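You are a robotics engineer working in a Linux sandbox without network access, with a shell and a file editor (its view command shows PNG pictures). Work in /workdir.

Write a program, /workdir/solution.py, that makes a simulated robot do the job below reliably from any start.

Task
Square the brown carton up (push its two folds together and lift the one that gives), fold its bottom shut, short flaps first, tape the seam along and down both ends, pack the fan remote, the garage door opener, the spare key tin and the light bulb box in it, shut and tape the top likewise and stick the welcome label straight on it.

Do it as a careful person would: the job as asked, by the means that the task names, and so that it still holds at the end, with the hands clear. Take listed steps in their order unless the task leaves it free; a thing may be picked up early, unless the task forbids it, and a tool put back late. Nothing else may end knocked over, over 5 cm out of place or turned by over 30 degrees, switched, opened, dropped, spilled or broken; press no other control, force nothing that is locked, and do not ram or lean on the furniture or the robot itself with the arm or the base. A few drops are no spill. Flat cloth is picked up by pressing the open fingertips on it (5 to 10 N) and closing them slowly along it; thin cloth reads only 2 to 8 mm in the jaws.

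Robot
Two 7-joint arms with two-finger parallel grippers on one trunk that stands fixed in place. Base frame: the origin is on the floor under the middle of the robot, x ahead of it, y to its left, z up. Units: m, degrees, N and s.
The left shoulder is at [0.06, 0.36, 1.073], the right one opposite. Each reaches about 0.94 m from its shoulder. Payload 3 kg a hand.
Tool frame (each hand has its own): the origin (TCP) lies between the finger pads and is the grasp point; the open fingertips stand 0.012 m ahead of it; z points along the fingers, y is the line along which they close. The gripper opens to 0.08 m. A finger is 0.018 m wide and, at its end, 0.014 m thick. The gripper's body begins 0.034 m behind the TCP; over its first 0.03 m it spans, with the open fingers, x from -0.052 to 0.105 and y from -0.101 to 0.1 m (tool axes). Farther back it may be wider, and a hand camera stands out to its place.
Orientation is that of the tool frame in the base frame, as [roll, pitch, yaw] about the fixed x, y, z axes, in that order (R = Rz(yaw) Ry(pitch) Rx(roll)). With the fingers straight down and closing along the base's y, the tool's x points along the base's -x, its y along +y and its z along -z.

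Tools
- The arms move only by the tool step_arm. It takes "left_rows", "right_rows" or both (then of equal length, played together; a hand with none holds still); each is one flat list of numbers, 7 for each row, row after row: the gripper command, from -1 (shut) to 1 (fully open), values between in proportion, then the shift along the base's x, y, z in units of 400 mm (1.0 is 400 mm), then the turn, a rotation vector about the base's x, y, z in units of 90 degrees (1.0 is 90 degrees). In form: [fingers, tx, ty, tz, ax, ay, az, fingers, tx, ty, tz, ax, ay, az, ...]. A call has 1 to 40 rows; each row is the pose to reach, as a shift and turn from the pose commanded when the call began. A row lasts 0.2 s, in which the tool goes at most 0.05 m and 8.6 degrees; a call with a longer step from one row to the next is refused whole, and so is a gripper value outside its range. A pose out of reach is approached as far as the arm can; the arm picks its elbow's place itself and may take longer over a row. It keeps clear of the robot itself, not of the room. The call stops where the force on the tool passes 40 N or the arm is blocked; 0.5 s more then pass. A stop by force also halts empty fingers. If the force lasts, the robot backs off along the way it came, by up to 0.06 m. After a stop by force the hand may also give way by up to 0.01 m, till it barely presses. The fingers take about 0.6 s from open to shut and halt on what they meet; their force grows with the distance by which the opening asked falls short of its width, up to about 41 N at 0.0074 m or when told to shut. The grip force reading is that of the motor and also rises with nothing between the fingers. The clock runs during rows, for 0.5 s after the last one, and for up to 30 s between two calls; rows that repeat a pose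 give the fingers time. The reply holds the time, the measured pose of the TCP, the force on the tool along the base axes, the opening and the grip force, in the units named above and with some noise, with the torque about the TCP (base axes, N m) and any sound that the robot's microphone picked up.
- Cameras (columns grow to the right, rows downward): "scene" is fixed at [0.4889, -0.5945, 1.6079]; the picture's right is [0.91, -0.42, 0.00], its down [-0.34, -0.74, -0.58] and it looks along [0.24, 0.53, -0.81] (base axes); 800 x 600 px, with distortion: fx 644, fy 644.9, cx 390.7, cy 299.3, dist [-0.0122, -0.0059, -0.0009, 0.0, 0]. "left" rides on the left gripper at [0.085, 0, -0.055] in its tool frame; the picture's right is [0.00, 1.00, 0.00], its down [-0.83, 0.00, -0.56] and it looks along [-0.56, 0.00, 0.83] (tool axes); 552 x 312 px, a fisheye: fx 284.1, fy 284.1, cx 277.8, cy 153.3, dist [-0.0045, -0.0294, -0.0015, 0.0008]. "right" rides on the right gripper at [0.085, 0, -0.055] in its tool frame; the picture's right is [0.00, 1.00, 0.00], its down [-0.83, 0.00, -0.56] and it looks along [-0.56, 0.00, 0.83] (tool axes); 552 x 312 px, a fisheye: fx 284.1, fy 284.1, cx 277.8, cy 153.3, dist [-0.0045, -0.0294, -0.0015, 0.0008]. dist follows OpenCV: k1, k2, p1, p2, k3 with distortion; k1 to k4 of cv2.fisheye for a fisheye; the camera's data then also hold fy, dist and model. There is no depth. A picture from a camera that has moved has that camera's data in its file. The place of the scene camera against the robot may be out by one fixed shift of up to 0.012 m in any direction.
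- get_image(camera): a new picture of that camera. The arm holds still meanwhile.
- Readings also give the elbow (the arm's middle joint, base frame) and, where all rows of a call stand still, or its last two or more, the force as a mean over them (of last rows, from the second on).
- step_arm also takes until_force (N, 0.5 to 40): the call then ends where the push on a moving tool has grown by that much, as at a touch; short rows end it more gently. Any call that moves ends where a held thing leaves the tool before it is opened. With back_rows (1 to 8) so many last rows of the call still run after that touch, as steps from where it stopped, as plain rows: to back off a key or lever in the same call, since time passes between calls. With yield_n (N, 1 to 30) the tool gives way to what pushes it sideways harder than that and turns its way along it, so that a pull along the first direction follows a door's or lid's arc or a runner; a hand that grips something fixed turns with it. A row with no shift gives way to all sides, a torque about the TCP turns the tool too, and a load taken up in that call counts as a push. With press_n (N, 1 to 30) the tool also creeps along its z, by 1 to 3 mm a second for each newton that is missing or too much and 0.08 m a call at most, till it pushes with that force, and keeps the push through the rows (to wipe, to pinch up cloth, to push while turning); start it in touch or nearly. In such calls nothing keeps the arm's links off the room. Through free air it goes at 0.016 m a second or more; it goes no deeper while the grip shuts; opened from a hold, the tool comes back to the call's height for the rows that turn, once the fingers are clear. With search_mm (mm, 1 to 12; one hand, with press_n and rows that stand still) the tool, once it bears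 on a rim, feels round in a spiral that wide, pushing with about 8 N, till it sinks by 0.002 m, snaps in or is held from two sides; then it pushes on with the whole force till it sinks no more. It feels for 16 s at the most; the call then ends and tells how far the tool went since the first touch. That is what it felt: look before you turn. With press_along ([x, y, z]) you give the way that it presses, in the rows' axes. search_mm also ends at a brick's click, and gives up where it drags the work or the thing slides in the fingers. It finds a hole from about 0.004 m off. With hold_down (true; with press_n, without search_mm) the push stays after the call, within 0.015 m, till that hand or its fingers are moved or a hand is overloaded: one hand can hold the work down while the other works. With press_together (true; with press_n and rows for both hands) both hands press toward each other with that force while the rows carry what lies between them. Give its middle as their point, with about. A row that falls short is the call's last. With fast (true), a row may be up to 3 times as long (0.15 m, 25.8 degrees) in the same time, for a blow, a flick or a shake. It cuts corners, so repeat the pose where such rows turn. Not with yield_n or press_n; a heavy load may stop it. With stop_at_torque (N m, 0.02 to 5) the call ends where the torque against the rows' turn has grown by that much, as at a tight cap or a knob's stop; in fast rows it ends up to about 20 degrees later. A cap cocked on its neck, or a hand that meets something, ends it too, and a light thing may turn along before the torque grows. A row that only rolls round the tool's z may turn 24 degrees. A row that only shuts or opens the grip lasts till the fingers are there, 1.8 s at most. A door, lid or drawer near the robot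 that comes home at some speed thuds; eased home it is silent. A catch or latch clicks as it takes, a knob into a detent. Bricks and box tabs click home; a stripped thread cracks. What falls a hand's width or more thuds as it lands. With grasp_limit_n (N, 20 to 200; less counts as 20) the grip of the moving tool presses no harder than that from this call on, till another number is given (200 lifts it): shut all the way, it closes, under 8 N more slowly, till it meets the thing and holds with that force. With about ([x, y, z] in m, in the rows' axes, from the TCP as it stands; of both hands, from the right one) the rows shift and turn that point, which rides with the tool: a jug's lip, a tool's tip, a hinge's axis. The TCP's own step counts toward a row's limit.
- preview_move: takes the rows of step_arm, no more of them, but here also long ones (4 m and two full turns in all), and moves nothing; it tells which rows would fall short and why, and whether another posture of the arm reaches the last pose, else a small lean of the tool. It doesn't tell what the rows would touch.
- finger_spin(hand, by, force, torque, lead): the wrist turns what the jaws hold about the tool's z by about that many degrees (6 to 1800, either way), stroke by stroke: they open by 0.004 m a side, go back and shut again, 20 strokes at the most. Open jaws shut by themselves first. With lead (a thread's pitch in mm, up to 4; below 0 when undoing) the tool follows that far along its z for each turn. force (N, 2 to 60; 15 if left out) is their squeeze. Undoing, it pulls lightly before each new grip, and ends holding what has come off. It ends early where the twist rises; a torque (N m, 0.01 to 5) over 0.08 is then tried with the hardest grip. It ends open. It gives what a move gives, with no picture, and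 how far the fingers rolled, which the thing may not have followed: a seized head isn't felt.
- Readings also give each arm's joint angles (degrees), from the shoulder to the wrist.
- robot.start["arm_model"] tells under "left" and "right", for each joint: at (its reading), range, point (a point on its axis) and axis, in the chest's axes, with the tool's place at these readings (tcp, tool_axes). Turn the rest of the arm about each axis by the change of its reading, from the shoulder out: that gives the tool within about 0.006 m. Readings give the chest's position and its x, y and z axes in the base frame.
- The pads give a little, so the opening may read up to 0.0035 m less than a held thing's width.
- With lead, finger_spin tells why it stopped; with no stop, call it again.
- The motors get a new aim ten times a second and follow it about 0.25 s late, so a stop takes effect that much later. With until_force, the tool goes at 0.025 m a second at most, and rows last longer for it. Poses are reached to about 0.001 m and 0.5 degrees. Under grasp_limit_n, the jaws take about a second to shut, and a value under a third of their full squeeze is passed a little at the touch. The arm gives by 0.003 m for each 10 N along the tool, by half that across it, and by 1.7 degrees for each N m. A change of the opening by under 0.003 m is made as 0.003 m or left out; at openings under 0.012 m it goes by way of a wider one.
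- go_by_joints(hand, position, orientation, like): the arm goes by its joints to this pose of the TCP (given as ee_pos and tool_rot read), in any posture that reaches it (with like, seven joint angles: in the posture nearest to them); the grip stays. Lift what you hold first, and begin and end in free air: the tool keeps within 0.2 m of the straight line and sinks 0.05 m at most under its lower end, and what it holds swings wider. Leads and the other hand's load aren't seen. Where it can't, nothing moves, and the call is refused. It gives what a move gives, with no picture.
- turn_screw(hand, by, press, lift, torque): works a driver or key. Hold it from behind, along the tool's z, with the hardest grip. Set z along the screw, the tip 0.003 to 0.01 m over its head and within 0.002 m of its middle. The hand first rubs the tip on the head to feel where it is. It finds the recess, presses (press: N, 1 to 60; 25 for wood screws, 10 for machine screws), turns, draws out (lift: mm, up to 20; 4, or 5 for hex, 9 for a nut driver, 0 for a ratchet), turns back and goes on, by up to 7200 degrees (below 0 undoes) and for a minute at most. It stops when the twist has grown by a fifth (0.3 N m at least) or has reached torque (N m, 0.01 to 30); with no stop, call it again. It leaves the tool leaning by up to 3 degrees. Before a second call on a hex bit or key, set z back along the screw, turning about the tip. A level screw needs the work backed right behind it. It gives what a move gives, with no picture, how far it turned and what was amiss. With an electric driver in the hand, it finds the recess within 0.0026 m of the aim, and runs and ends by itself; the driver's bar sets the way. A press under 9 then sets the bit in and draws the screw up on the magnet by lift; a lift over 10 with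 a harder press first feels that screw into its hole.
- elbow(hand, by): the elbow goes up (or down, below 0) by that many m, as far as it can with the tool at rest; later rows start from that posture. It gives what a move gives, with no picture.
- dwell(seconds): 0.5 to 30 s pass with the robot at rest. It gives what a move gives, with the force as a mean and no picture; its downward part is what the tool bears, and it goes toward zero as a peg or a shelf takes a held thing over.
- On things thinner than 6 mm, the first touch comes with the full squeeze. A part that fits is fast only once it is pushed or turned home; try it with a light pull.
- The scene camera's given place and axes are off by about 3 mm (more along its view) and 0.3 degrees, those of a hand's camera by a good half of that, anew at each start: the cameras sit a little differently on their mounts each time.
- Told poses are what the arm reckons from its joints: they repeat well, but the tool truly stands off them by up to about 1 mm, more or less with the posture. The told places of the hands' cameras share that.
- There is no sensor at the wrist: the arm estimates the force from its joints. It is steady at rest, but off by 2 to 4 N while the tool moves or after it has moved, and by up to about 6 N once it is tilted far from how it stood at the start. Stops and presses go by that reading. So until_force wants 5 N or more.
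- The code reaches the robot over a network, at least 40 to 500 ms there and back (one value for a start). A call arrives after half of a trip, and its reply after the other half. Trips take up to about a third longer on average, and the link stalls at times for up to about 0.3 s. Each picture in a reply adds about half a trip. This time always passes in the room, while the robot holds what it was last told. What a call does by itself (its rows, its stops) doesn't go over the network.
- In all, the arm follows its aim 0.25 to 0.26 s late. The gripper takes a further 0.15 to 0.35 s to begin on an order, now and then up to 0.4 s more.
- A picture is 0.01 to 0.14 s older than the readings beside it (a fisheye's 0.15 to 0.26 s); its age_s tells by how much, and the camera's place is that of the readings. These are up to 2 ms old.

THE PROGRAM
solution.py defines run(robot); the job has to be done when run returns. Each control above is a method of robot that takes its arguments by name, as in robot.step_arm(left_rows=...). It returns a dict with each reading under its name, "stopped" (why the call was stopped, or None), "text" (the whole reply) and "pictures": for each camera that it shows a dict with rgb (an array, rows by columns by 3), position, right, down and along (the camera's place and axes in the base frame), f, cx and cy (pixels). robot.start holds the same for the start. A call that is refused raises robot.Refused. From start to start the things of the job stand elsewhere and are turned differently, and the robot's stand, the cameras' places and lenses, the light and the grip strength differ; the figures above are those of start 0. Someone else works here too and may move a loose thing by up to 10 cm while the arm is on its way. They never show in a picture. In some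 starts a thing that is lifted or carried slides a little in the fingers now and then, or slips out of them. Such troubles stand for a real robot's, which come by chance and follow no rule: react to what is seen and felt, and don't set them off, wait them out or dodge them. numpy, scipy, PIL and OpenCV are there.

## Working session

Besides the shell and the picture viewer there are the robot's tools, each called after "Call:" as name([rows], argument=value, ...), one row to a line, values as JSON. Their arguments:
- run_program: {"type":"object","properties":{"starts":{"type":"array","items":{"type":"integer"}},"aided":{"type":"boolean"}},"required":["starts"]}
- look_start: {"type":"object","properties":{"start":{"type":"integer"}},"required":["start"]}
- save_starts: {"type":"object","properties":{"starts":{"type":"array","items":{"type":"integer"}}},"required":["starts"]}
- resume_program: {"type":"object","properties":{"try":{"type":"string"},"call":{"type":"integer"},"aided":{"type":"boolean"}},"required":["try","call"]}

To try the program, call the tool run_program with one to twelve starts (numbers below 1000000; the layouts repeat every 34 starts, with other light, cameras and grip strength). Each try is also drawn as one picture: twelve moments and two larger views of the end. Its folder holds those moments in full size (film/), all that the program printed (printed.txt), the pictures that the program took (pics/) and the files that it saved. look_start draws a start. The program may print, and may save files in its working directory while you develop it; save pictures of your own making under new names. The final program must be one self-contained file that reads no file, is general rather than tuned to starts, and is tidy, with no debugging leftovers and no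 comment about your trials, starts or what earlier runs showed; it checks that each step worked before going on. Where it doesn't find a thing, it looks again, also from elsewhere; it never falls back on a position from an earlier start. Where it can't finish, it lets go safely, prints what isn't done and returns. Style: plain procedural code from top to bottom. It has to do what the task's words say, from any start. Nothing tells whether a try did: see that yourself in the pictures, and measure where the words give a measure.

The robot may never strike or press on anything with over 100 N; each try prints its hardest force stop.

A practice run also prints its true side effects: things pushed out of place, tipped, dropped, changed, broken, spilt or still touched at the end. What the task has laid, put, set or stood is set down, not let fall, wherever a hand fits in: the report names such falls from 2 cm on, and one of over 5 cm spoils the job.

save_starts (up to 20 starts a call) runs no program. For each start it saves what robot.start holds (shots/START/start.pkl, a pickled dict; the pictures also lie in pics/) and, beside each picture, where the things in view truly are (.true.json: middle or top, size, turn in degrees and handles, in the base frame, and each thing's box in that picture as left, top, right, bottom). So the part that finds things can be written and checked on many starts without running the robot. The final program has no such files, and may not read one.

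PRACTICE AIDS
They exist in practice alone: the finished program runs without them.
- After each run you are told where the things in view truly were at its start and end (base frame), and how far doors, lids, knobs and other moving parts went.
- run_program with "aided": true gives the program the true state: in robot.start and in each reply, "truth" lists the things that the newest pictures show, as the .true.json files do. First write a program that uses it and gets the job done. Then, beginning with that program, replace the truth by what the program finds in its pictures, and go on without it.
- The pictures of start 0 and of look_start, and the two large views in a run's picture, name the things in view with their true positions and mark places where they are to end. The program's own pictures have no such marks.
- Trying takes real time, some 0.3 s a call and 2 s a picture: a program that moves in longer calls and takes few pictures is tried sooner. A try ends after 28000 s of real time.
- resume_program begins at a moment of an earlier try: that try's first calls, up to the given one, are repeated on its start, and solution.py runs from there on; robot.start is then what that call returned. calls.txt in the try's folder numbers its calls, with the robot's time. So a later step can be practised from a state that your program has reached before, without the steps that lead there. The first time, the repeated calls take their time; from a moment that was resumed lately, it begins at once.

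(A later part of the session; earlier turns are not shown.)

```bash
cd /workdir; sed -n 334,440p w/p3_carton.py
```

```text
def take_gun():
    """Grip the tape gun by its handle from above and lift it."""
    p, R = gun_grip(*S.places[GUN])
    reach("right", p + UP * 0.06, R, height=1.07, opening=0.06)
    ease("right", (p,))
    grip("right", GUN, 0.022); gg('taken', ('right',))
    S.gun_home = S.gun_home or S.places[GUN]


def put_gun(centre, nose):
    p, R = gun_grip(centre, nose)
    height = 0.86 if S.aim["right"][0][1] < S.box[0][1] - (0.18 if S.aim["right"][1][0, 0] < -0.8 else 0.32) else 1.08
    go("right", *way_to("right", p + UP * 0.04, R, height), step=0.03); gg('put', ('right',))
    S.places[GUN] = centre, nose
    set_down("right", p, 0.06)
    shift("right", UP * 0.1)


def plan_drag():
    """How to slide the gun by its roll toward where it can be gripped, or to pull it over if it stands on edge; or None."""
    (centre, nose), flat, shares = S.places[GUN], S.gun_rest in GUN_GRIPS, (0.25, 0.5, 0.75, 1)
    body = centre + gun_model(S.gun_rest)[0][::61] @ rot(UP, yaw_of(nose)).T
    top, opening = at_height(centre + nose * 0.038, 0.797 if flat else 0.852), 0.05 * flat
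    hand, presses = hand_points(opening), []
    for tilt, yaw in itertools.product((0, 25, -15, 50), sorted(range(0, 360, 20), key=lambda yaw: heading(yaw) @ nose)):
        R = frame(lean(heading(yaw), tilt), heading(yaw))
        p = top - R[:, 2] * TIP
        if can_reach("right", p, R) and min(clearance(p + hand @ R.T, obstacles(GUN)), arm_room(p, R)) > 0.005:
            presses.append((p, R))

    def gain(by, turn):
        return min(0.03, gun_room(centre + by, rot(UP, turn) @ nose)) - 0.03 * np.linalg.norm(by) - 1e-4 * abs(turn)

    def room_on_the_way(points, by, turn, give):
        return clearance(np.vstack([centre + by * k + (points - centre) @ rot(UP, turn * k).T for k in shares]), obstacles(GUN, give))

    if flat:
        drags = [(heading(yaw) * distance, turn) for distance in (0.04, 0.08, 0.14) for yaw in range(0, 360, 30) for turn in (0, -50, 50)]
        drags = sorted((drag for drag in drags if gain(*drag) > gain(0 * X, 0)), key=lambda drag: -gain(*drag))
    else:
        drags = [(rot(UP, yaw) @ left_of(nose) * np.sign(S.gun_rest[0]) * 0.1, 0) for yaw in (0, 180, 30, -30, 150, -150)]
    tight = min(0.008, clearance(body, obstacles(GUN)) - 0.002)
    for give, (by, turn) in itertools.product((0, 0.025, 0.05), drags):
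        x, y, _ = centre + by
        if x > min(centre[0], 0.6) and y > min(centre[1], -0.84) and room_on_the_way(body, by, turn, give) > tight - give / 5:
            for p, R in presses:
                way = [(p + by * k, rot(UP, 1.25 * turn * k) @ R) for k in shares]
                if (all(can_reach("right", *at) and arm_room(*at) > 0 for at in way)
                        and room_on_the_way(p + hand @ R.T, by, turn, give) > 0.005):
                    lead = 0 if flat else by * 0.16         # pressed at its leading rim, the roll tips instead of sliding
                    dbg('DRAG', by, turn, give, R[:, 2]); return p + lead + UP * 0.015, R, centre, centre + by, turn, opening


def turn_gun_over():
    """Lift the gun by the end of its handle, spin it half round and draw it down on the table, pivoting in the fingers."""
    centre, nose = S.places[GUN]
    end = at_height(centre - nose * 0.132 + left_of(nose) * 0.0175, 0.763)

    def at(ahead, up, tilt, spin):
        return end + nose * ahead + UP * up, frame(lean(nose, tilt), nose) @ rot(UP, -spin)

    reach("right", *at(0, 0.06, 20, 0), height=0.9, opening=0.06)
    ease("right", at(0, 0, 20, 0))
    grip("right", GUN, 0.022, GENTLE_GRIP); qq('right')
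    go("right", at(0.08, 0.19, 20, 0), *(at(0.24, 0.32, 20, spin) for spin in (0, 90, 180)), at(0.24, 0.28, 50, 180), step=0.015); qq('right'); gg('spun', ('scene',))
    go("right", at(0.22, 0.262, 55, 180), at(0.14, 0.25, 55, 180), at(0.07, 0.22, 55, 180), at(0.02, 0.15, 40, 180),
       at(0, 0.02, 0, 180), step=0.008, turn=3); rb('down', 'right'); gg('down', ('scene',))
    set_down("right", end + UP * 0.006, 0.06)
    shift("right", UP * 0.1)


def bring_gun(*place):
    """See to it that the tape gun lies right way up at a place, given as its middle and direction.

    If it has fallen behind the carton, that is slid aside till the gun is out.
    """
    for _ in range(24):
        here, along = see(GUN, 0.3)
        if S.rim and np.linalg.norm(here - S.box[0]) < 0.35 and np.linalg.norm(here - place[0]) > 0.02:
            tried(see_face, S.rim)
            make_way_for("right")
        crowded = S.box[0][1] < PACK_SPOT[1]
        centre, nose = S.parking if crowded else TURNING_PLACE if S.gun_rest == ON_ITS_BACK else place
        there = S.gun_rest in GUN_GRIPS and np.linalg.norm(here - centre) < 0.02 and along @ nose > cos(10)
        if there and crowded:
            tried(see_face, S.rim) and tried(slide_box, S.rim, TAPE_SPOT)
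        elif there and S.gun_rest == RIGHT_WAY_UP:
            return
        elif there:
            tried(turn_gun_over)
        elif S.gun_rest in GUN_GRIPS and gun_room(here, along) > 0.005:
            tried(take_gun) and tried(put_gun, centre, nose)
        elif drag := plan_drag():
            tried(slide, *drag)
        elif S.rim:
            spots = [spot for spot in ASIDE_SPOTS if np.linalg.norm(spot - S.box[0]) > 0.04]
            tried(slide_box, S.rim, max(spots, key=lambda spot: np.linalg.norm(spot - here)))
    raise Failed("the tape gun won't lie where it is put")


def parking_place():
    """A free place for the tape gun, out of the way to the right."""
    view = look_down("right", at_height(GUN_SPOTS[0], TABLE), 0.4)
    footprint = grid(np.arange(-0.17, 0.17, 0.005), np.arange(-0.08, 0.08, 0.005), [TABLE + 0.01])
    return max(GUN_SPOTS, key=lambda spot: min(0.96, share([view], "grey red tape card", spot + footprint))), X
```

```bash
cd /workdir; grep -v '^\s*$' runs/120_start223/printed.txt | sed -n '/===== 3/,$p' | head -90 | cut -c1-230; cat runs/120_start223/calls.txt | sed -n 130,185p | cut -c1-160
```

```text
===== 3 shutting and taping the bottom t162 call 75
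  pic 20 left
  pic 21 right
   carton [0.81 0.8  0.41 0.41]
BOX [ 0.6044 -0.3129] yaw -92.0 skew -1.1 err [80.9 -1.2] -0.0 true skew -1.1  bbf=0 btf=0 bw=88.9 lbf=0 lw=91.1 rbf=-0 rtf=-0 rw=91.1
  q [33, 40, -4, 108, 117, 63, -5] [-18, 47, -25, 100, 72, 108, -9]
rolled t180 |l [0.65, -0.195, 0.889] F[-1.1, 7.4, 4.3] w0.0398 |r [0.638, -0.449, 0.888] F[-0.4, -10.1, 1.5] w0.04
  q [31, 62, 0, 67, 94, 71, 107] [-10, 56, -24, 81, 70, 120, 88]
  pic 22 left
  pic 23 right
   carton [0.91 0.79 0.52 0.49 0.47]
BOX [ 0.5998 -0.321 ] yaw -92.4 skew -1.3 err [-0.7  0.3] 0.6 true skew -1.4  bbf=0 fbf=0 lbf=0 ltf=0 lw=91.4 rbf=-0 rtf=-0 rw=91.4
stage open
short t209 |l [0.611, -0.238, 0.907] F[-0.1, -5.0, 6.8] w0.0
short t220 |r [0.608, -0.405, 0.906] F[-0.7, 4.9, 9.1] w0.0
  pic 24 left
  pic 25 right
   carton [0.77 0.91 0.64 0.54 0.63]
BOX [ 0.5995 -0.3213] yaw -92.5 skew 0.2 err [-0.9  0.1] 0.5 true skew 0.1  bbf=0 bw=90.1 fbf=0 lbf=90.2 ltf=0 lw=89.9 rbf=90.6 rtf=-0 rw=89.9
stage short flaps in
pinch t239 |r [0.519, -0.318, 0.988] F[-0.5, 1.0, 1.1] w0.0033
  pic 26 left
  pic 27 right
   carton [0.69 0.86 0.73 0.56 0.54]
BOX [ 0.614  -0.2401] yaw 9.1 skew 2.1 err [-0.6 -1.2] 0.1 true skew 2.4  bbf=0 bw=92.4 fbf=-0.1 lbf=90.1 lw=87.6 rbf=90.6
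stage short flaps in
pinch t260 |l [0.506, -0.175, 0.992] F[-2.1, -3.7, -1.0] w0.0033
pinch t276 |l [0.53, -0.337, 0.991] F[-2.9, -3.0, -2.8] w0.0033
  pic 28 left
  pic 29 right
   carton [0.45 0.5  0.69 0.91 0.54]
BOX [ 0.6141 -0.2392] yaw 9.2 skew 2.0 err [-0.9 -0.1] 0.2 true skew 2.0  bbf=40.6 bw=92 fbf=40.7 lbf=90 lw=88 rbf=90.5
stage creased
  pic 30 right
   locate tape gun sure 0.99 [ 0.66   -0.8017] 0.3 err [-4.  -1.7] 0.3 z0.769 tilt 0
shut t323 |l [0.553, -0.251, 0.939] F[0.5, -1.3, 20.3] w0.0279
grip t332 |r [0.62, -0.819, 0.768] F[-1.4, 2.6, 0.2] w0.022
  pic 31 right
   GUN taken centre [-2.  -0.5 13. ] handle [ -8.   0. -16.] ff 20.8 M [-0.05, 0.0, 0.01]  bbf=90.3 bw=90.5 fbf=90.3 lbf=90.4 ltf=0 lw=89.5 rbf=90.4 rw=89.5
  q [58, 47, -2, 72, -40, 57, -86] [-41, 45, 21, 71, 47, 108, 58]
  pic 32 right
   GUN poised centre [-2.  -0.5 13. ] handle [ -6.  -0. -16.] ff 20.8 M [-0.18, -0.02, 0.18]  bbf=90.3 bw=90.5 fbf=90.3 lbf=90.4 ltf=0 lw=89.5 rbf=90.4 rw=89.5
  q [58, 47, -2, 72, -40, 57, -85] [-20, 46, 27, 64, 53, 90, 74]
  q [58, 47, -2, 72, -40, 57, -85] [-20, 50, 26, 68, 53, 86, 68]
feel -0.0035 t349 |l [0.553, -0.251, 0.939] F[-0.9, -1.5, 20.8] w0.0279 |r [0.764, -0.215, 1.06] F[3.9, 2.4, -4.9] w0.022
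   HEARD t351 heard: rip
run t351 |r [0.748, -0.217, 1.073] F[2.9, 3.2, -5.2] w0.0238
run t353 |r [0.749, -0.218, 1.102] F[3.0, 4.1, -3.9] w0.0238
run t356 |r [0.735, -0.219, 1.127] F[0.3, 2.4, -3.3] w0.022
   HEARD t360 heard: snap, rip
feel 0.0040 t360 |l [0.553, -0.251, 0.939] F[-0.3, -2.2, 20.2] w0.0279 |r [0.735, -0.219, 1.122] F[0.2, 3.1, 4.0] w0.022
   HEARD t361 heard: rip
run t361 |r [0.702, -0.225, 1.122] F[1.9, 2.4, 7.3] w0.022
held t371 |l [0.573, -0.175, 0.939] F[-4.7, -2.8, 24.5] w0.0396
  q [37, 33, 10, 100, 43, 23, -74] [-27, 30, 28, 89, 58, 88, 64]
   HEARD t377 heard: rip, rip, rip, rip, rip
run t377 |r [0.474, -0.262, 1.12] F[0.9, 3.5, 2.8] w0.0227
  q [37, 33, 10, 100, 43, 23, -73] [-37, -13, 22, 139, 70, 98, 27]
run t388 |r [0.316, -0.287, 0.997] F[-0.9, 2.5, -3.1] w0.022
  q [37, 33, 10, 100, 43, 23, -73] [-42, -18, 11, 170, 66, 99, -49]
   HEARD t392 heard: rip
feel -0.0069 t392 |l [0.574, -0.176, 0.939] F[-4.6, -3.2, 24.2] w0.0396 |r [0.33, -0.285, 0.997] F[-5.3, 0.9, -3.8] w0.0229
run t394 |r [0.333, -0.285, 0.971] F[-2.7, 1.6, -3.6] w0.0233
  q [37, 33, 10, 100, 43, 23, -73] [-40, -9, 12, 167, 68, 95, -52]
run t397 |r [0.367, -0.279, 1.014] F[0.7, 3.4, -4.9] w0.0235
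run t399 |r [0.389, -0.276, 1.032] F[-1.4, 2.1, -4.3] w0.0235
   HEARD t401 heard: snap
run t401 |r [0.402, -0.274, 1.041] F[-4.1, 2.2, -2.5] w0.0235
  q [38, 29, 8, 100, 39, 28, -68] [-22, 21, 8, 92, -3, 68, -13]
  pic 33 right
   GUN put centre [-5.  -0.5 14. ] handle [ -9.  -0. -15.] ff 21.2 M [-0.04, 0.4, 0.02]  bbf=90.5 btf=1 bw=90.6 fbf=90.5 lbf=93.1 lw=89.4 rbf=94 rw=89.4
set t417 |r [0.62, -0.817, 0.768] F[0.7, 1.4, 2.0] w0.0601
  pic 34 left
  pic 35 right
   carton [0.45 0.51 0.53 0.54 0.92]
BOX [ 0.6136 -0.2373] yaw 8.4 skew 0.6 err [-0.9 -0.2] 0.4 true skew 0.6  bbf=90.5 bw=90.6 fbf=90.5 lbf=93.1 lw=89.4 rbf=94
stage shut
  pic 36 right
   locate tape gun sure 1.00 [ 0.664  -0.8006] 0.1 err [-3.  -0.6] 0.1 z0.769 tilt 0
shut t447 |l [0.553, -0.248, 0.938] F[0.5, -0.8, 19.9] w0.0279
grip t456 |r [0.624, -0.818, 0.768] F[-2.0, 2.5, 2.5] w0.022
  pic 37 right
   GUN taken centre [-1.   0.5 13. ] handle [ -7.   0. -16.] ff 20.8 M [-0.13, 0.31, -0.03]  bbf=90.5 bw=90.5 fbf=90.5 ftf=2.4 lbf=93.1 ltf=0 lw=89.5 rbf=94 rw=89.5
  q [56, 45, 1, 77, -42, 52, -88] [-41, 43, 20, 74, 48, 107, 58]
  pic 38 right
   GUN poised centre [ 0.  -0.5 13. ] handle [ -6.   0. -16.] ff 21.1 M [-0.12, 0.12, 0.01]  bbf=90.5 bw=90.5 fbf=90.5 ftf=2 lbf=93.1 ltf=0 lw=89.5 rbf=94 rw=89.5
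  q [56, 45, 1, 77, -42, 52, -88] [-20, 46, 27, 64, 54, 89, 74]
  q [56, 45, 1, 76, -42, 52, -88] [-20, 49, 26, 69, 54, 86, 68]
feel -0.0027 t473 |l [0.553, -0.247, 0.938] F[-0.7, -0.6, 20.6] w0.0279 |r [0.765, -0.215, 1.059] F[3.7, 2.6, -5.2] w0.022
   HEARD t475 heard: rip
130 292.1 s step_arm
131 295.4 s go_by_joints
132 297.4 s step_arm
133 297.5 s get_image
134 297.7 s get_image
135 301.5 s step_arm
136 305.1 s step_arm
137 305.2 s get_image
138 310.8 s step_arm
139 312.2 s step_arm
140 314.0 s step_arm
141 315.4 s step_arm
142 316.6 s step_arm
143 319.0 s step_arm
144 322.8 s step_arm
145 326.4 s step_arm
146 329.5 s step_arm
147 332.1 s step_arm
148 333.3 s step_arm
149 333.4 s get_image
150 339.8 s step_arm
151 340.6 s go_by_joints
152 340.7 s get_image
153 343.0 s step_arm
154 345.0 s step_arm
155 349.0 s step_arm
156 351.2 s step_arm
157 353.0 s step_arm
158 355.8 s step_arm
159 359.8 s step_arm
160 361.4 s step_arm
161 362.5 s step_arm
162 363.9 s step_arm
163 368.3 s step_arm
164 370.7 s step_arm
165 377.1 s step_arm
166 385.7 s step_arm
167 387.7 s step_arm
168 391.7 s step_arm
169 394.3 s step_arm
170 397.3 s step_arm
171 399.3 s step_arm
172 400.9 s step_arm
173 402.7 s step_arm
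174 403.7 s step_arm
175 409.5 s step_arm
176 413.3 s step_arm
177 413.4 s get_image
178 415.7 s step_arm
179 416.9 s step_arm
180 418.1 s step_arm
181 422.5 s step_arm
182 422.6 s get_image
183 422.8 s get_image
184 426.6 s step_arm
185 430.2 s step_arm
```

```bash
cd /workdir; cat w/p1_base.py | sed -n 1,220p
```

```text
"""Square, tape, pack, shut and label a carton with two arms."""
import itertools
import math
from collections import namedtuple
from types import SimpleNamespace

import cv2
import numpy as np
from scipy.linalg import block_diag
from scipy.optimize import least_squares
from scipy.spatial.transform import Rotation

# ---------------------------------------------------------------- geometry

X, Y, UP = np.eye(3)
HANDS = ("left", "right")
TABLE = 0.74
TIP = 0.012                     # fingertips ahead of the TCP

S = SimpleNamespace()           # the robot, its last reading and what is known of the scene


class Failed(Exception):
    """A step could not be done."""


def need(condition, trouble):
    if not condition:
        raise Failed(trouble)


def vec(*v):
    return np.array(v, float)


def unit(v):
    return np.asarray(v, float) / np.linalg.norm(v)


def sin(degrees):
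    return np.sin(np.radians(degrees))


def cos(degrees):
    return np.cos(np.radians(degrees))


def wrap(degrees, period=360):
    return (degrees + period / 2) % period - period / 2


def rot(axis, degrees):
    return Rotation.from_rotvec(unit(axis) * math.radians(degrees)).as_matrix()


def angle_between(R1, R2):
    return math.degrees(Rotation.from_matrix(R1 @ R2.T).magnitude())


def heading(yaw):
    return vec(cos(yaw), sin(yaw), 0)


def yaw_of(v):
    return math.degrees(math.atan2(v[1], v[0]))


def left_of(v):
    return np.cross(UP, v)


def at_height(p, z):
    return vec(p[0], p[1], z)


def frame(z, x):
    """Tool orientation with the fingers along z and the camera toward x."""
    z = unit(z)
    x = unit(x - z * (x @ z))
    return np.column_stack([x, np.cross(z, x), z])


def lean(toward, degrees):
    """Straight down, swung by so many degrees toward a level direction."""
    return -UP * cos(degrees) + toward * sin(degrees)


DOWN = frame(-UP, -X)


# ---------------------------------------------------------------- motion

def pose(hand):
    R = Rotation.from_euler("xyz", S.reading[hand + "_tool_rot"], degrees=True).as_matrix()
    return vec(*S.reading[hand + "_ee_pos"]), R


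def force(hand):
    return vec(*S.reading[hand + "_force"])


def width(hand):
    return S.reading[hand + "_grip_width"]


def note(reading):
    S.reading = reading
    S.heard += " ".join(line for line in reading["text"].splitlines() if line.startswith("heard"))


def rows_through(ways, step, turn):
    """Cut the hands' waypoints (place, orientation, opening; None keeps it) into rows played together."""
    rows = {hand: [] for hand in ways}
    last = {hand: (*S.aim[hand], S.opening[hand]) for hand in ways}
    for i in range(max(len(way) for way in ways.values())):
        legs, count = {}, 1
        for hand, way in ways.items():
            given = (*way[min(i, len(way) - 1)], None, None)
            p, R, opening = (old if new is None else new for old, new in zip(last[hand], given))
            shift, swing = p - last[hand][0], Rotation.from_matrix(R @ last[hand][1].T).as_rotvec()
            legs[hand] = shift, swing, opening
            count = max(count, np.linalg.norm(shift) / step, math.degrees(np.linalg.norm(swing)) / turn)
        count = math.ceil(count - 1e-6)
        for hand, (shift, swing, opening) in legs.items():
            p, R, _ = last[hand]
            rows[hand] += [(p + shift * k / count, Rotation.from_rotvec(swing * k / count).as_matrix() @ R, opening)
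                           for k in range(1, count + 1)]
            last[hand] = rows[hand][-1]
    return rows


def move(left=None, right=None, step=0.04, turn=8.0, hold=0, touch=(), may_stop=False, **options):
    """Take the hands through their waypoints. A stop or falling short fails, or with may_stop gives False.

    The hands named in touch end pressing on something, so their aim stays beyond where they stand.
    """
    ways = {hand: way for hand, way in zip(HANDS, (left, right)) if way}
    rows = {hand: r + r[-1:] * hold for hand, r in rows_through(ways, step, turn).items()}
    first, total = 0, len(next(iter(rows.values())))
    while first < total:
        end = min(total, first + 40)
        for hand in ways:
            end = next((k for k in range(first, end) if angle_between(rows[hand][k][1], S.aim[hand][1]) > 165), end)
        for hand in ways:
            p0, R0 = S.aim[hand]
            options[hand + "_rows"] = [
                float(v) for p, R, opening in rows[hand][first:end]
                for v in (min(1, opening / 0.04 - 1), *(p - p0) / 0.4,
                          *Rotation.from_matrix(R @ R0.T).as_rotvec() / (math.pi / 2))]
        note(S.robot.step_arm(**options))
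        arrived = not S.reading["stopped"]
        for hand in ways:
            p, R, S.opening[hand] = rows[hand][end - 1]
            here = pose(hand)
            if "press_n" in options:
                p = here[0]
            if np.linalg.norm(here[0] - p) > 0.025 or angle_between(here[1], R) > 7:
                arrived = False
            S.aim[hand] = (p, R) if arrived and hand in touch else here
        for hand in [hand for hand in S.taken if width(hand) < 0.012 or "left the tool" in (S.reading["stopped"] or "")]:
            name = S.taken.pop(hand)[0]
            S.places[name] = at_height(pose(hand)[0], 0), X
            raise Failed(f"the {name} has slipped out of the fingers")
        if not arrived:
            need(may_stop, f"a move of the {' and the '.join(ways)} hand ended early ({S.reading['stopped'] or 'out of reach'})")
            return False
        first = end
    return True


def go(hand, *waypoints, touch=False, **options):
    return move(**{hand: waypoints}, touch=(hand,) if touch else (), **options)


def shift(hand, by, **options):
    return go(hand, (S.aim[hand][0] + by,), **options)


def jaws(hand, opening, **options):
    return go(hand, (None, None, opening), **options)


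def swing(hand, p, R, like):
    """Go by the joints into the posture nearest to like, or else straight."""
    yaw = yaw_of(R[:, 0])
    M = rot(UP, -yaw) @ R
    angles = [yaw_of((M[1, 1], -M[1, 2])), yaw_of((M[0, 0], -M[2, 0])), yaw]
    try:
        note(S.robot.go_by_joints(hand=hand, position=p.tolist(), orientation=angles, like=[float(q) for q in like]))
        S.aim[hand] = pose(hand)
    except S.robot.Refused:
        go(hand, (p, R), may_stop=True)


def wait(seconds):
    note(S.robot.dwell(seconds=seconds))


def begin(robot):
    S.robot, S.heard, S.taken = robot, "", {}
    note(robot.start)
    S.aim = {hand: pose(hand) for hand in HANDS}
    S.opening = {hand: width(hand) for hand in HANDS}


# ---------------------------------------------------------------- cameras

CAMERA_PLACE = vec(0.085, 0, -0.055)
CAMERA_AXES = np.column_stack([Y, unit([-0.827, 0, -0.562]), unit([-0.562, 0, 0.827])])


def viewpoint(eye, target, up):
    """Tool pose that puts the hand's camera at eye, looking at target, the picture's top toward up."""
    along = unit(target - eye)
    down = unit(along * (up @ along) - up)
    R = np.column_stack([np.cross(down, along), down, along]) @ CAMERA_AXES.T
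    return eye - R @ CAMERA_PLACE, R


def picture(camera):
```

```bash
cd /workdir; grep -v '^\s*$' runs/120_start227/printed.txt | grep -A14 -m1 '^feel' | cut -c1-200; for d in runs/119_start223 ; do grep -v '^\s*$' $d/printed.txt | head -20; done; for d in runs/11[4-8]* runs/120*; do echo $d $(grep -m1 -oE 'ff [0-9.]+' $d/printed.txt) $(grep -c 'snap, rip' $d/printed.txt) $(grep -A6 -m1 '^feel' $d/printed.txt | grep -E '^run|HEARD' | sed -E 's/.*(w0[.0-9]*)$/\1/; s/.*heard: //' | tr '\n' ' '); done; cat w/pr.sh; cat w/e1.py
```

```text
feel -0.0026 t383 |l [0.552, -0.254, 0.938] F[0.3, 0.5, 20.0] w0.0283 |r [0.762, -0.219, 1.059] F[4.6, 1.7, -3.0] w0.0218
   HEARD t385 heard: rip
run t385 |r [0.755, -0.222, 1.074] F[5.3, 0.1, -5.5] w0.0224
   HEARD t387 heard: rip
run t387 |r [0.756, -0.222, 1.102] F[4.2, 0.4, -4.8] w0.0224
   HEARD t390 heard: rip
run t390 |r [0.734, -0.225, 1.128] F[-0.1, -0.4, -5.1] w0.0218
   HEARD t394 heard: rip
feel -0.0012 t394 |l [0.552, -0.254, 0.938] F[0.8, -0.2, 19.7] w0.0283 |r [0.734, -0.224, 1.117] F[0.7, 2.2, 3.6] w0.0218
   HEARD t396 heard: rip
run t396 |r [0.702, -0.23, 1.117] F[0.9, -0.5, 9.7] w0.0218
held t406 |l [0.572, -0.18, 0.938] F[-4.7, 3.5, 25.3] w0.04
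  q [38, 34, 10, 100, 42, 23, -73] [-26, 30, 26, 90, 59, 88, 63]
   HEARD t413 heard: rip, rip, rip, rip, rip
run t413 |r [0.476, -0.265, 1.116] F[1.8, 1.1, 9.0] w0.0218
Letting go, as the tape doesn't stick.
Letting go, as the tape gun's roller doesn't meet the carton.
The carton is packed, taped and labelled.
runs/114_start200 ff 43.2 0 rip w0.0222 rip w0.0222 rip w0.0219
runs/114_start201 ff 23.1 4 rip w0.0227 w0.0227 rip w0.022 rip
runs/114_start202 ff 34.8 0 rip w0.0223 rip w0.0223 w0.0218 rip
runs/114_start203 ff 22.3 3 rip w0.0228 rip w0.023 w0.022 rip
runs/114_start204 ff 27.2 0 rip w0.0226 rip w0.0226 w0.0219 rip
runs/114_start205 ff 37.9 0 rip w0.0224 rip w0.0224 rip w0.022
runs/114_start206 ff 41.4 0 rip w0.0221 rip w0.0221 w0.0218 rip
runs/114_start207 ff 19.5 7 rip w0.0228 w0.0228 w0.022 snap, rip
runs/114_start208 ff 26.0 2 rip w0.0224 rip w0.0224 w0.0221 rip
runs/114_start209 ff 37.0 0 rip w0.0223 rip w0.0223 w0.022 rip
runs/115_start201 0
runs/116_start207 ff 19.5 0 rip, rip w0.0236 w0.0236 w0.022 rip
runs/117_start210 ff 35.6 0 rip w0.0221 rip w0.0221 rip w0.0218
runs/117_start211 ff 21.0 1 rip w0.0237 rip w0.0237 w0.0221 rip
runs/117_start212 ff 25.1 0 rip w0.0229 rip w0.0229 w0.022 rip
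runs/117_start213 ff 31.2 0 rip w0.0224 rip w0.0224 w0.0218 rip
runs/117_start214 ff 25.3 0 rip, rip w0.0226 rip w0.0226 w0.0218 rip
runs/117_start215 ff 43.9 0 rip w0.0221 rip w0.0221 w0.0218 rip
runs/117_start216 ff 26.3 0 rip w0.023 rip w0.023 w0.0218 rip
runs/117_start217 ff 21.4 0 rip w0.0237 rip w0.0237 w0.0221 rip
runs/117_start218 ff 22.9 1 rip w0.0228 rip w0.023 w0.0221 rip
runs/117_start219 ff 26.9 2 rip w0.0226 rip w0.0226 w0.0218 rip
runs/118_start217 0
runs/120_start221 ff 38.2 0 rip w0.0224 rip w0.0224 w0.0218 rip
runs/120_start223 ff 20.7 11 rip w0.0238 w0.0238 w0.022 snap, rip
runs/120_start227 ff 35.2 0 rip w0.0224 rip w0.0224 rip w0.0218
#!/bin/bash
# print the non-blank printed lines of a run (default: last)
d=$(ls -d /workdir/runs/${1:-*}* | tail -1); grep -v '^\s*$' $d/printed.txt | cut -c1-${W:-190}
```

```bash
cd /workdir; for d in runs/114_start201 runs/114_start203 runs/114_start208 runs/117_start211 runs/117_start218 runs/117_start219; do echo "## $d"; grep -v '^\s*$' $d/printed.txt | grep -E "^=====.*(3|8) shut|^feel|snap|^TAPE|FAILED" | sed -E 's/\|l .*\|r/|r/' | cut -c1-120 | tr '\n' ';' | sed -E 's/ +/ /g; s/\|r \[[^]]*\] F\[[^]]*\]//g; s/HEARD t[0-9]+ heard://g' ; echo; done
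```

```text
## runs/114_start201
===== 3 shutting and taping the bottom t156 call 72;feel -0.0032 t343  w0.022;feel 0.0031 t354  w0.0219;feel -0.0038 t386  w0.0221;  snap;TAPE [1. 1. 1.];FAILED Failed('the spare key tin has slipped out of the fingers') ['fetch_and_put:1603', 'relay:1570', 'go:172', 'move:1;FAILED Failed('the garage door opener has slipped out of the fingers') ['fetch_and_put:1603', 'relay:1570', 'go:172', 'm;FAILED Failed('the fan remote has slipped out of the fingers') ['fetch_and_put:1603', 'relay:1570', 'go:172', 'move:1765;FAILED Failed('the fan remote has slipped out of the fingers') ['fetch_and_put:1602', 'put_in_carton:1588', 'grip_item:1;===== 8 shutting and taping the top t934 call 425;feel -0.0029 t1113  w0.0221;  snap, rip, snap, rip, snap, rip, snap, rip;  snap, rip;feel 0.0045 t1128  w0.0219;feel -0.0075 t1162  w0.0225;  rip, snap, rip;  snap;feel -0.0031 t1272  w0.022;feel 0.0021 t1282  w0.0219;feel -0.0054 t1314  w0.0224;  rip, snap, rip;  snap;TAPE [1. 1. 1.];FAILED Failed('a move of the left hand ended early (out of reach)') ['take_label:1650', 'go:172', 'move:1765', 'move:165;FAILED Failed('a move of the left hand ended early (out of reach)') ['take_label:1650', 'go:172', 'move:1765', 'move:165;FAILED Failed('a move of the left hand ended early (out of reach)') ['take_label:1650', 'go:172', 'move:1765', 'move:165;FAILED Failed('a move of the left hand ended early (out of reach)') ['take_label:1650', 'go:172', 'move:1765', 'move:165;FAILED Failed('a move of the left hand ended early (out of reach)') ['take_label:1650', 'go:172', 'move:1765', 'move:165;FAILED Failed('a move of the left hand ended early (out of reach)') ['take_label:1650', 'go:172', 'move:1765', 'move:165;FAILED Failed("the label isn't on the carton") ['label_carton:1700'];
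## runs/114_start203
===== 3 shutting and taping the bottom t156 call 71;feel -0.0050 t340  w0.022;feel 0.0022 t350  w0.022;feel -0.0026 t382  w0.022;  snap;TAPE [1. 1. 1.];===== 8 shutting and taping the top t777 call 343;feel -0.0033 t950  w0.0224;  snap, rip, snap, rip;feel 0.0036 t965  w0.022;feel -0.0031 t997  w0.022;  snap, rip;  snap;feel -0.0070 t1101  w0.0226;feel 0.0002 t1111  w0.022;feel -0.0045 t1143  w0.022;  snap, rip;  snap;TAPE [1. 1. 1.];
## runs/114_start208
===== 3 shutting and taping the bottom t157 call 73;feel -0.0005 t337  w0.0218;feel 0.0012 t348  w0.0218;feel -0.0043 t380  w0.0224;  snap;TAPE [1. 1. 1.];FAILED Failed('a move of the left hand ended early (stopped in row 4 (left hand): the force on the tool passed its limit;===== 8 shutting and taping the top t819 call 361;feel -0.0001 t996  w0.0218;feel 0.0009 t1007  w0.0218;feel -0.0047 t1038  w0.0224;  rip, snap, rip;  snap, rip;  snap;TAPE [1. 1. 1.];
## runs/117_start211
===== 3 shutting and taping the bottom t163 call 71;feel -0.0034 t354  w0.0223;feel 0.0004 t365  w0.0221;feel -0.0054 t397  w0.0221;  snap;TAPE [1. 1. 1.];===== 8 shutting and taping the top t826 call 347;feel -0.0017 t1014  w0.0223;feel -0.0000 t1025  w0.0221;feel -0.0052 t1059  w0.0223;  snap, rip;  snap;TAPE [1. 1. 1.];
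## runs/117_start218
===== 3 shutting and taping the bottom t159 call 73;feel -0.0014 t344  w0.0218;feel -0.0029 t355  w0.0221;feel -0.0039 t388  w0.0228;  snap;TAPE [1. 1. 1.];===== 8 shutting and taping the top t822 call 359;feel -0.0011 t1003  w0.0218;feel -0.0040 t1013  w0.0221;feel -0.0057 t1045  w0.0228;  rip, snap, rip;  snap;TAPE [1. 1. 1.];
## runs/117_start219
===== 3 shutting and taping the bottom t165 call 73;feel -0.0005 t357  w0.0218;feel -0.0035 t368  w0.0218;feel -0.0037 t400  w0.0221;  snap;TAPE [1. 1. 1.];===== 8 shutting and taping the top t851 call 357;feel 0.0004 t1036  w0.0218;feel -0.0029 t1046  w0.0218;feel -0.0052 t1079  w0.0226;  rip, snap, rip;  snap, rip;  snap;TAPE [1. 1. 1.];
```

```bash
cd /workdir; grep -n -A22 "^def gun_model" w/p2_vision.py; ls runs/120_start223 | head -60 | tr '\n' ' '; cat w/pv.py; cat w/ed.py
```

```text
250:def gun_model(rest):
251-    """Points that fill the tape gun as it rests, and the tint of each: 1 for red, 2 for tape, 3 for its side plate."""
252-    points = block((-0.153, -0.063, -0.029), (0.155, 0.064, 0.027), 0.003)
253-    u, v, w = points.T
254-    red = (oblong(0.132, 0.021, -0.087, -0.0175)(u, v) & (abs(w) < 0.015)) | (dots(0.037, [0.038], 0.0095)(u, v) & (w > -0.027))
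255-    strip = (abs(v + 1.5 * u - 0.16) < 0.004) & (abs(u - 0.11) < 0.025)
256-    tape = (dots(0.054, [0.038], 0.0095)(u, v) | dots(0.013, [0.1425], -0.051)(u, v) | strip) & (abs(w) < 0.024)
257-    plate = (u > -0.038) & (v > -0.04 - 0.15 * u) & (v < np.minimum(0.022, 0.073 - 0.85 * u)) & (w < -0.027)
258-    tints = np.select([red, tape, plate], [1, 2, 3])
259-    points = points[tints > 0] @ (rot(Y, -rest[1]) @ rot(X, rest[0])).T
260-    return points + UP * (TABLE - points[:, 2].min()), tints[tints > 0]
261-
262-
263-def match_model(view, tints, model, near, radius):
264-    """The likeliest place of a thing, as score, x, y and yaw, by drawing its model as the camera would see it.
265-
266-    tints tells how much each counts; the model is points and, from 1 on, the number of each one's tint.
267-    """
268-    (body, numbers), cell = model, 0.004
269-    half, height = round((1.2 * np.abs(body[:, :2]).max() + 0.035) / cell), body[:, 2].mean()
270-    eye = view["position"] - at_height(near, 0)
271-
272-    def weights(yaw):
calls.txt film film.png pics printed.txt solution.py state0.pkl state1.pkl state2.pkl state3.pkl v001_left.pkl v002_right.pkl v003_left.pkl v004_left.pkl v005_left.pkl v006_left.pkl v007_left.pkl v008_right.pkl v009_right.pkl v010_right.pkl v011_right.pkl v012_right.pkl v013_right.pkl v014_right.pkl v015_right.pkl v016_right.pkl v017_right.pkl v018_left.pkl v019_right.pkl v020_left.pkl v021_right.pkl v022_left.pkl v023_right.pkl v024_left.pkl v025_right.pkl v026_left.pkl v027_right.pkl v028_left.pkl v029_right.pkl v030_right.pkl v031_right.pkl v032_right.pkl v033_right.pkl v034_left.pkl v035_right.pkl v036_right.pkl v037_right.pkl v038_right.pkl v039_right.pkl v040_left.pkl v041_right.pkl v042_right.pkl v043_right.pkl v044_right.pkl v045_right.pkl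 v046_left.pkl v047_right.pkl v048_right.pkl v049_right.pkl v050_right.pkl import sys,glob,pickle,cv2,numpy as np
def load(f):
    Q=pickle.load(open(f,'rb')); Q['rgb']=cv2.imdecode(Q['png'],1)[...,::-1].copy(); return Q
def sheet(ims,cols,w,out='/workdir/w/t.png'):
    ims=[cv2.resize(i,(w,int(i.shape[0]*w/i.shape[1])),interpolation=cv2.INTER_AREA if i.shape[1]>w else cv2.INTER_LINEAR) for i in ims]
    rows=[]
    for k in range(0,len(ims),cols):
        r=ims[k:k+cols]; h=max(i.shape[0] for i in r)
        r=[np.pad(i,((0,h-i.shape[0]),(0,0),(0,0))) for i in r]; r+=[np.zeros((h,w,3),np.uint8)]*(cols-len(r)); rows.append(np.hstack(r))
    cv2.imwrite(out,np.vstack(rows))
if __name__=='__main__':
    cols,w=int(sys.argv[1]),int(sys.argv[2]); ims=[]
    for f in sys.argv[3:]:
        i=load(f)['rgb'][...,::-1].copy() if f.endswith('pkl') else cv2.imread(f)
        cv2.putText(i,f.split('/')[-1][:-4],(4,16),0,.55,(0,255,255),2); ims.append(i)
    sheet(ims,cols,w)
def sub(path, old, new, count=1):
    s = open(path).read(); assert old in s, (path, old[:60]); open(path, 'w').write(s.replace(old, new, count))
def between(path, a, b, new):
    s = open(path).read(); i = s.index(a); j = s.index(b, i) if b else len(s); open(path, 'w').write(s[:i] + new + s[j:])
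P1, P2, P3, P4, P5, P6 = 'p1_base.py p2_vision.py p3_carton.py p4_pack.py p5_label.py p6_run.py'.split()
```

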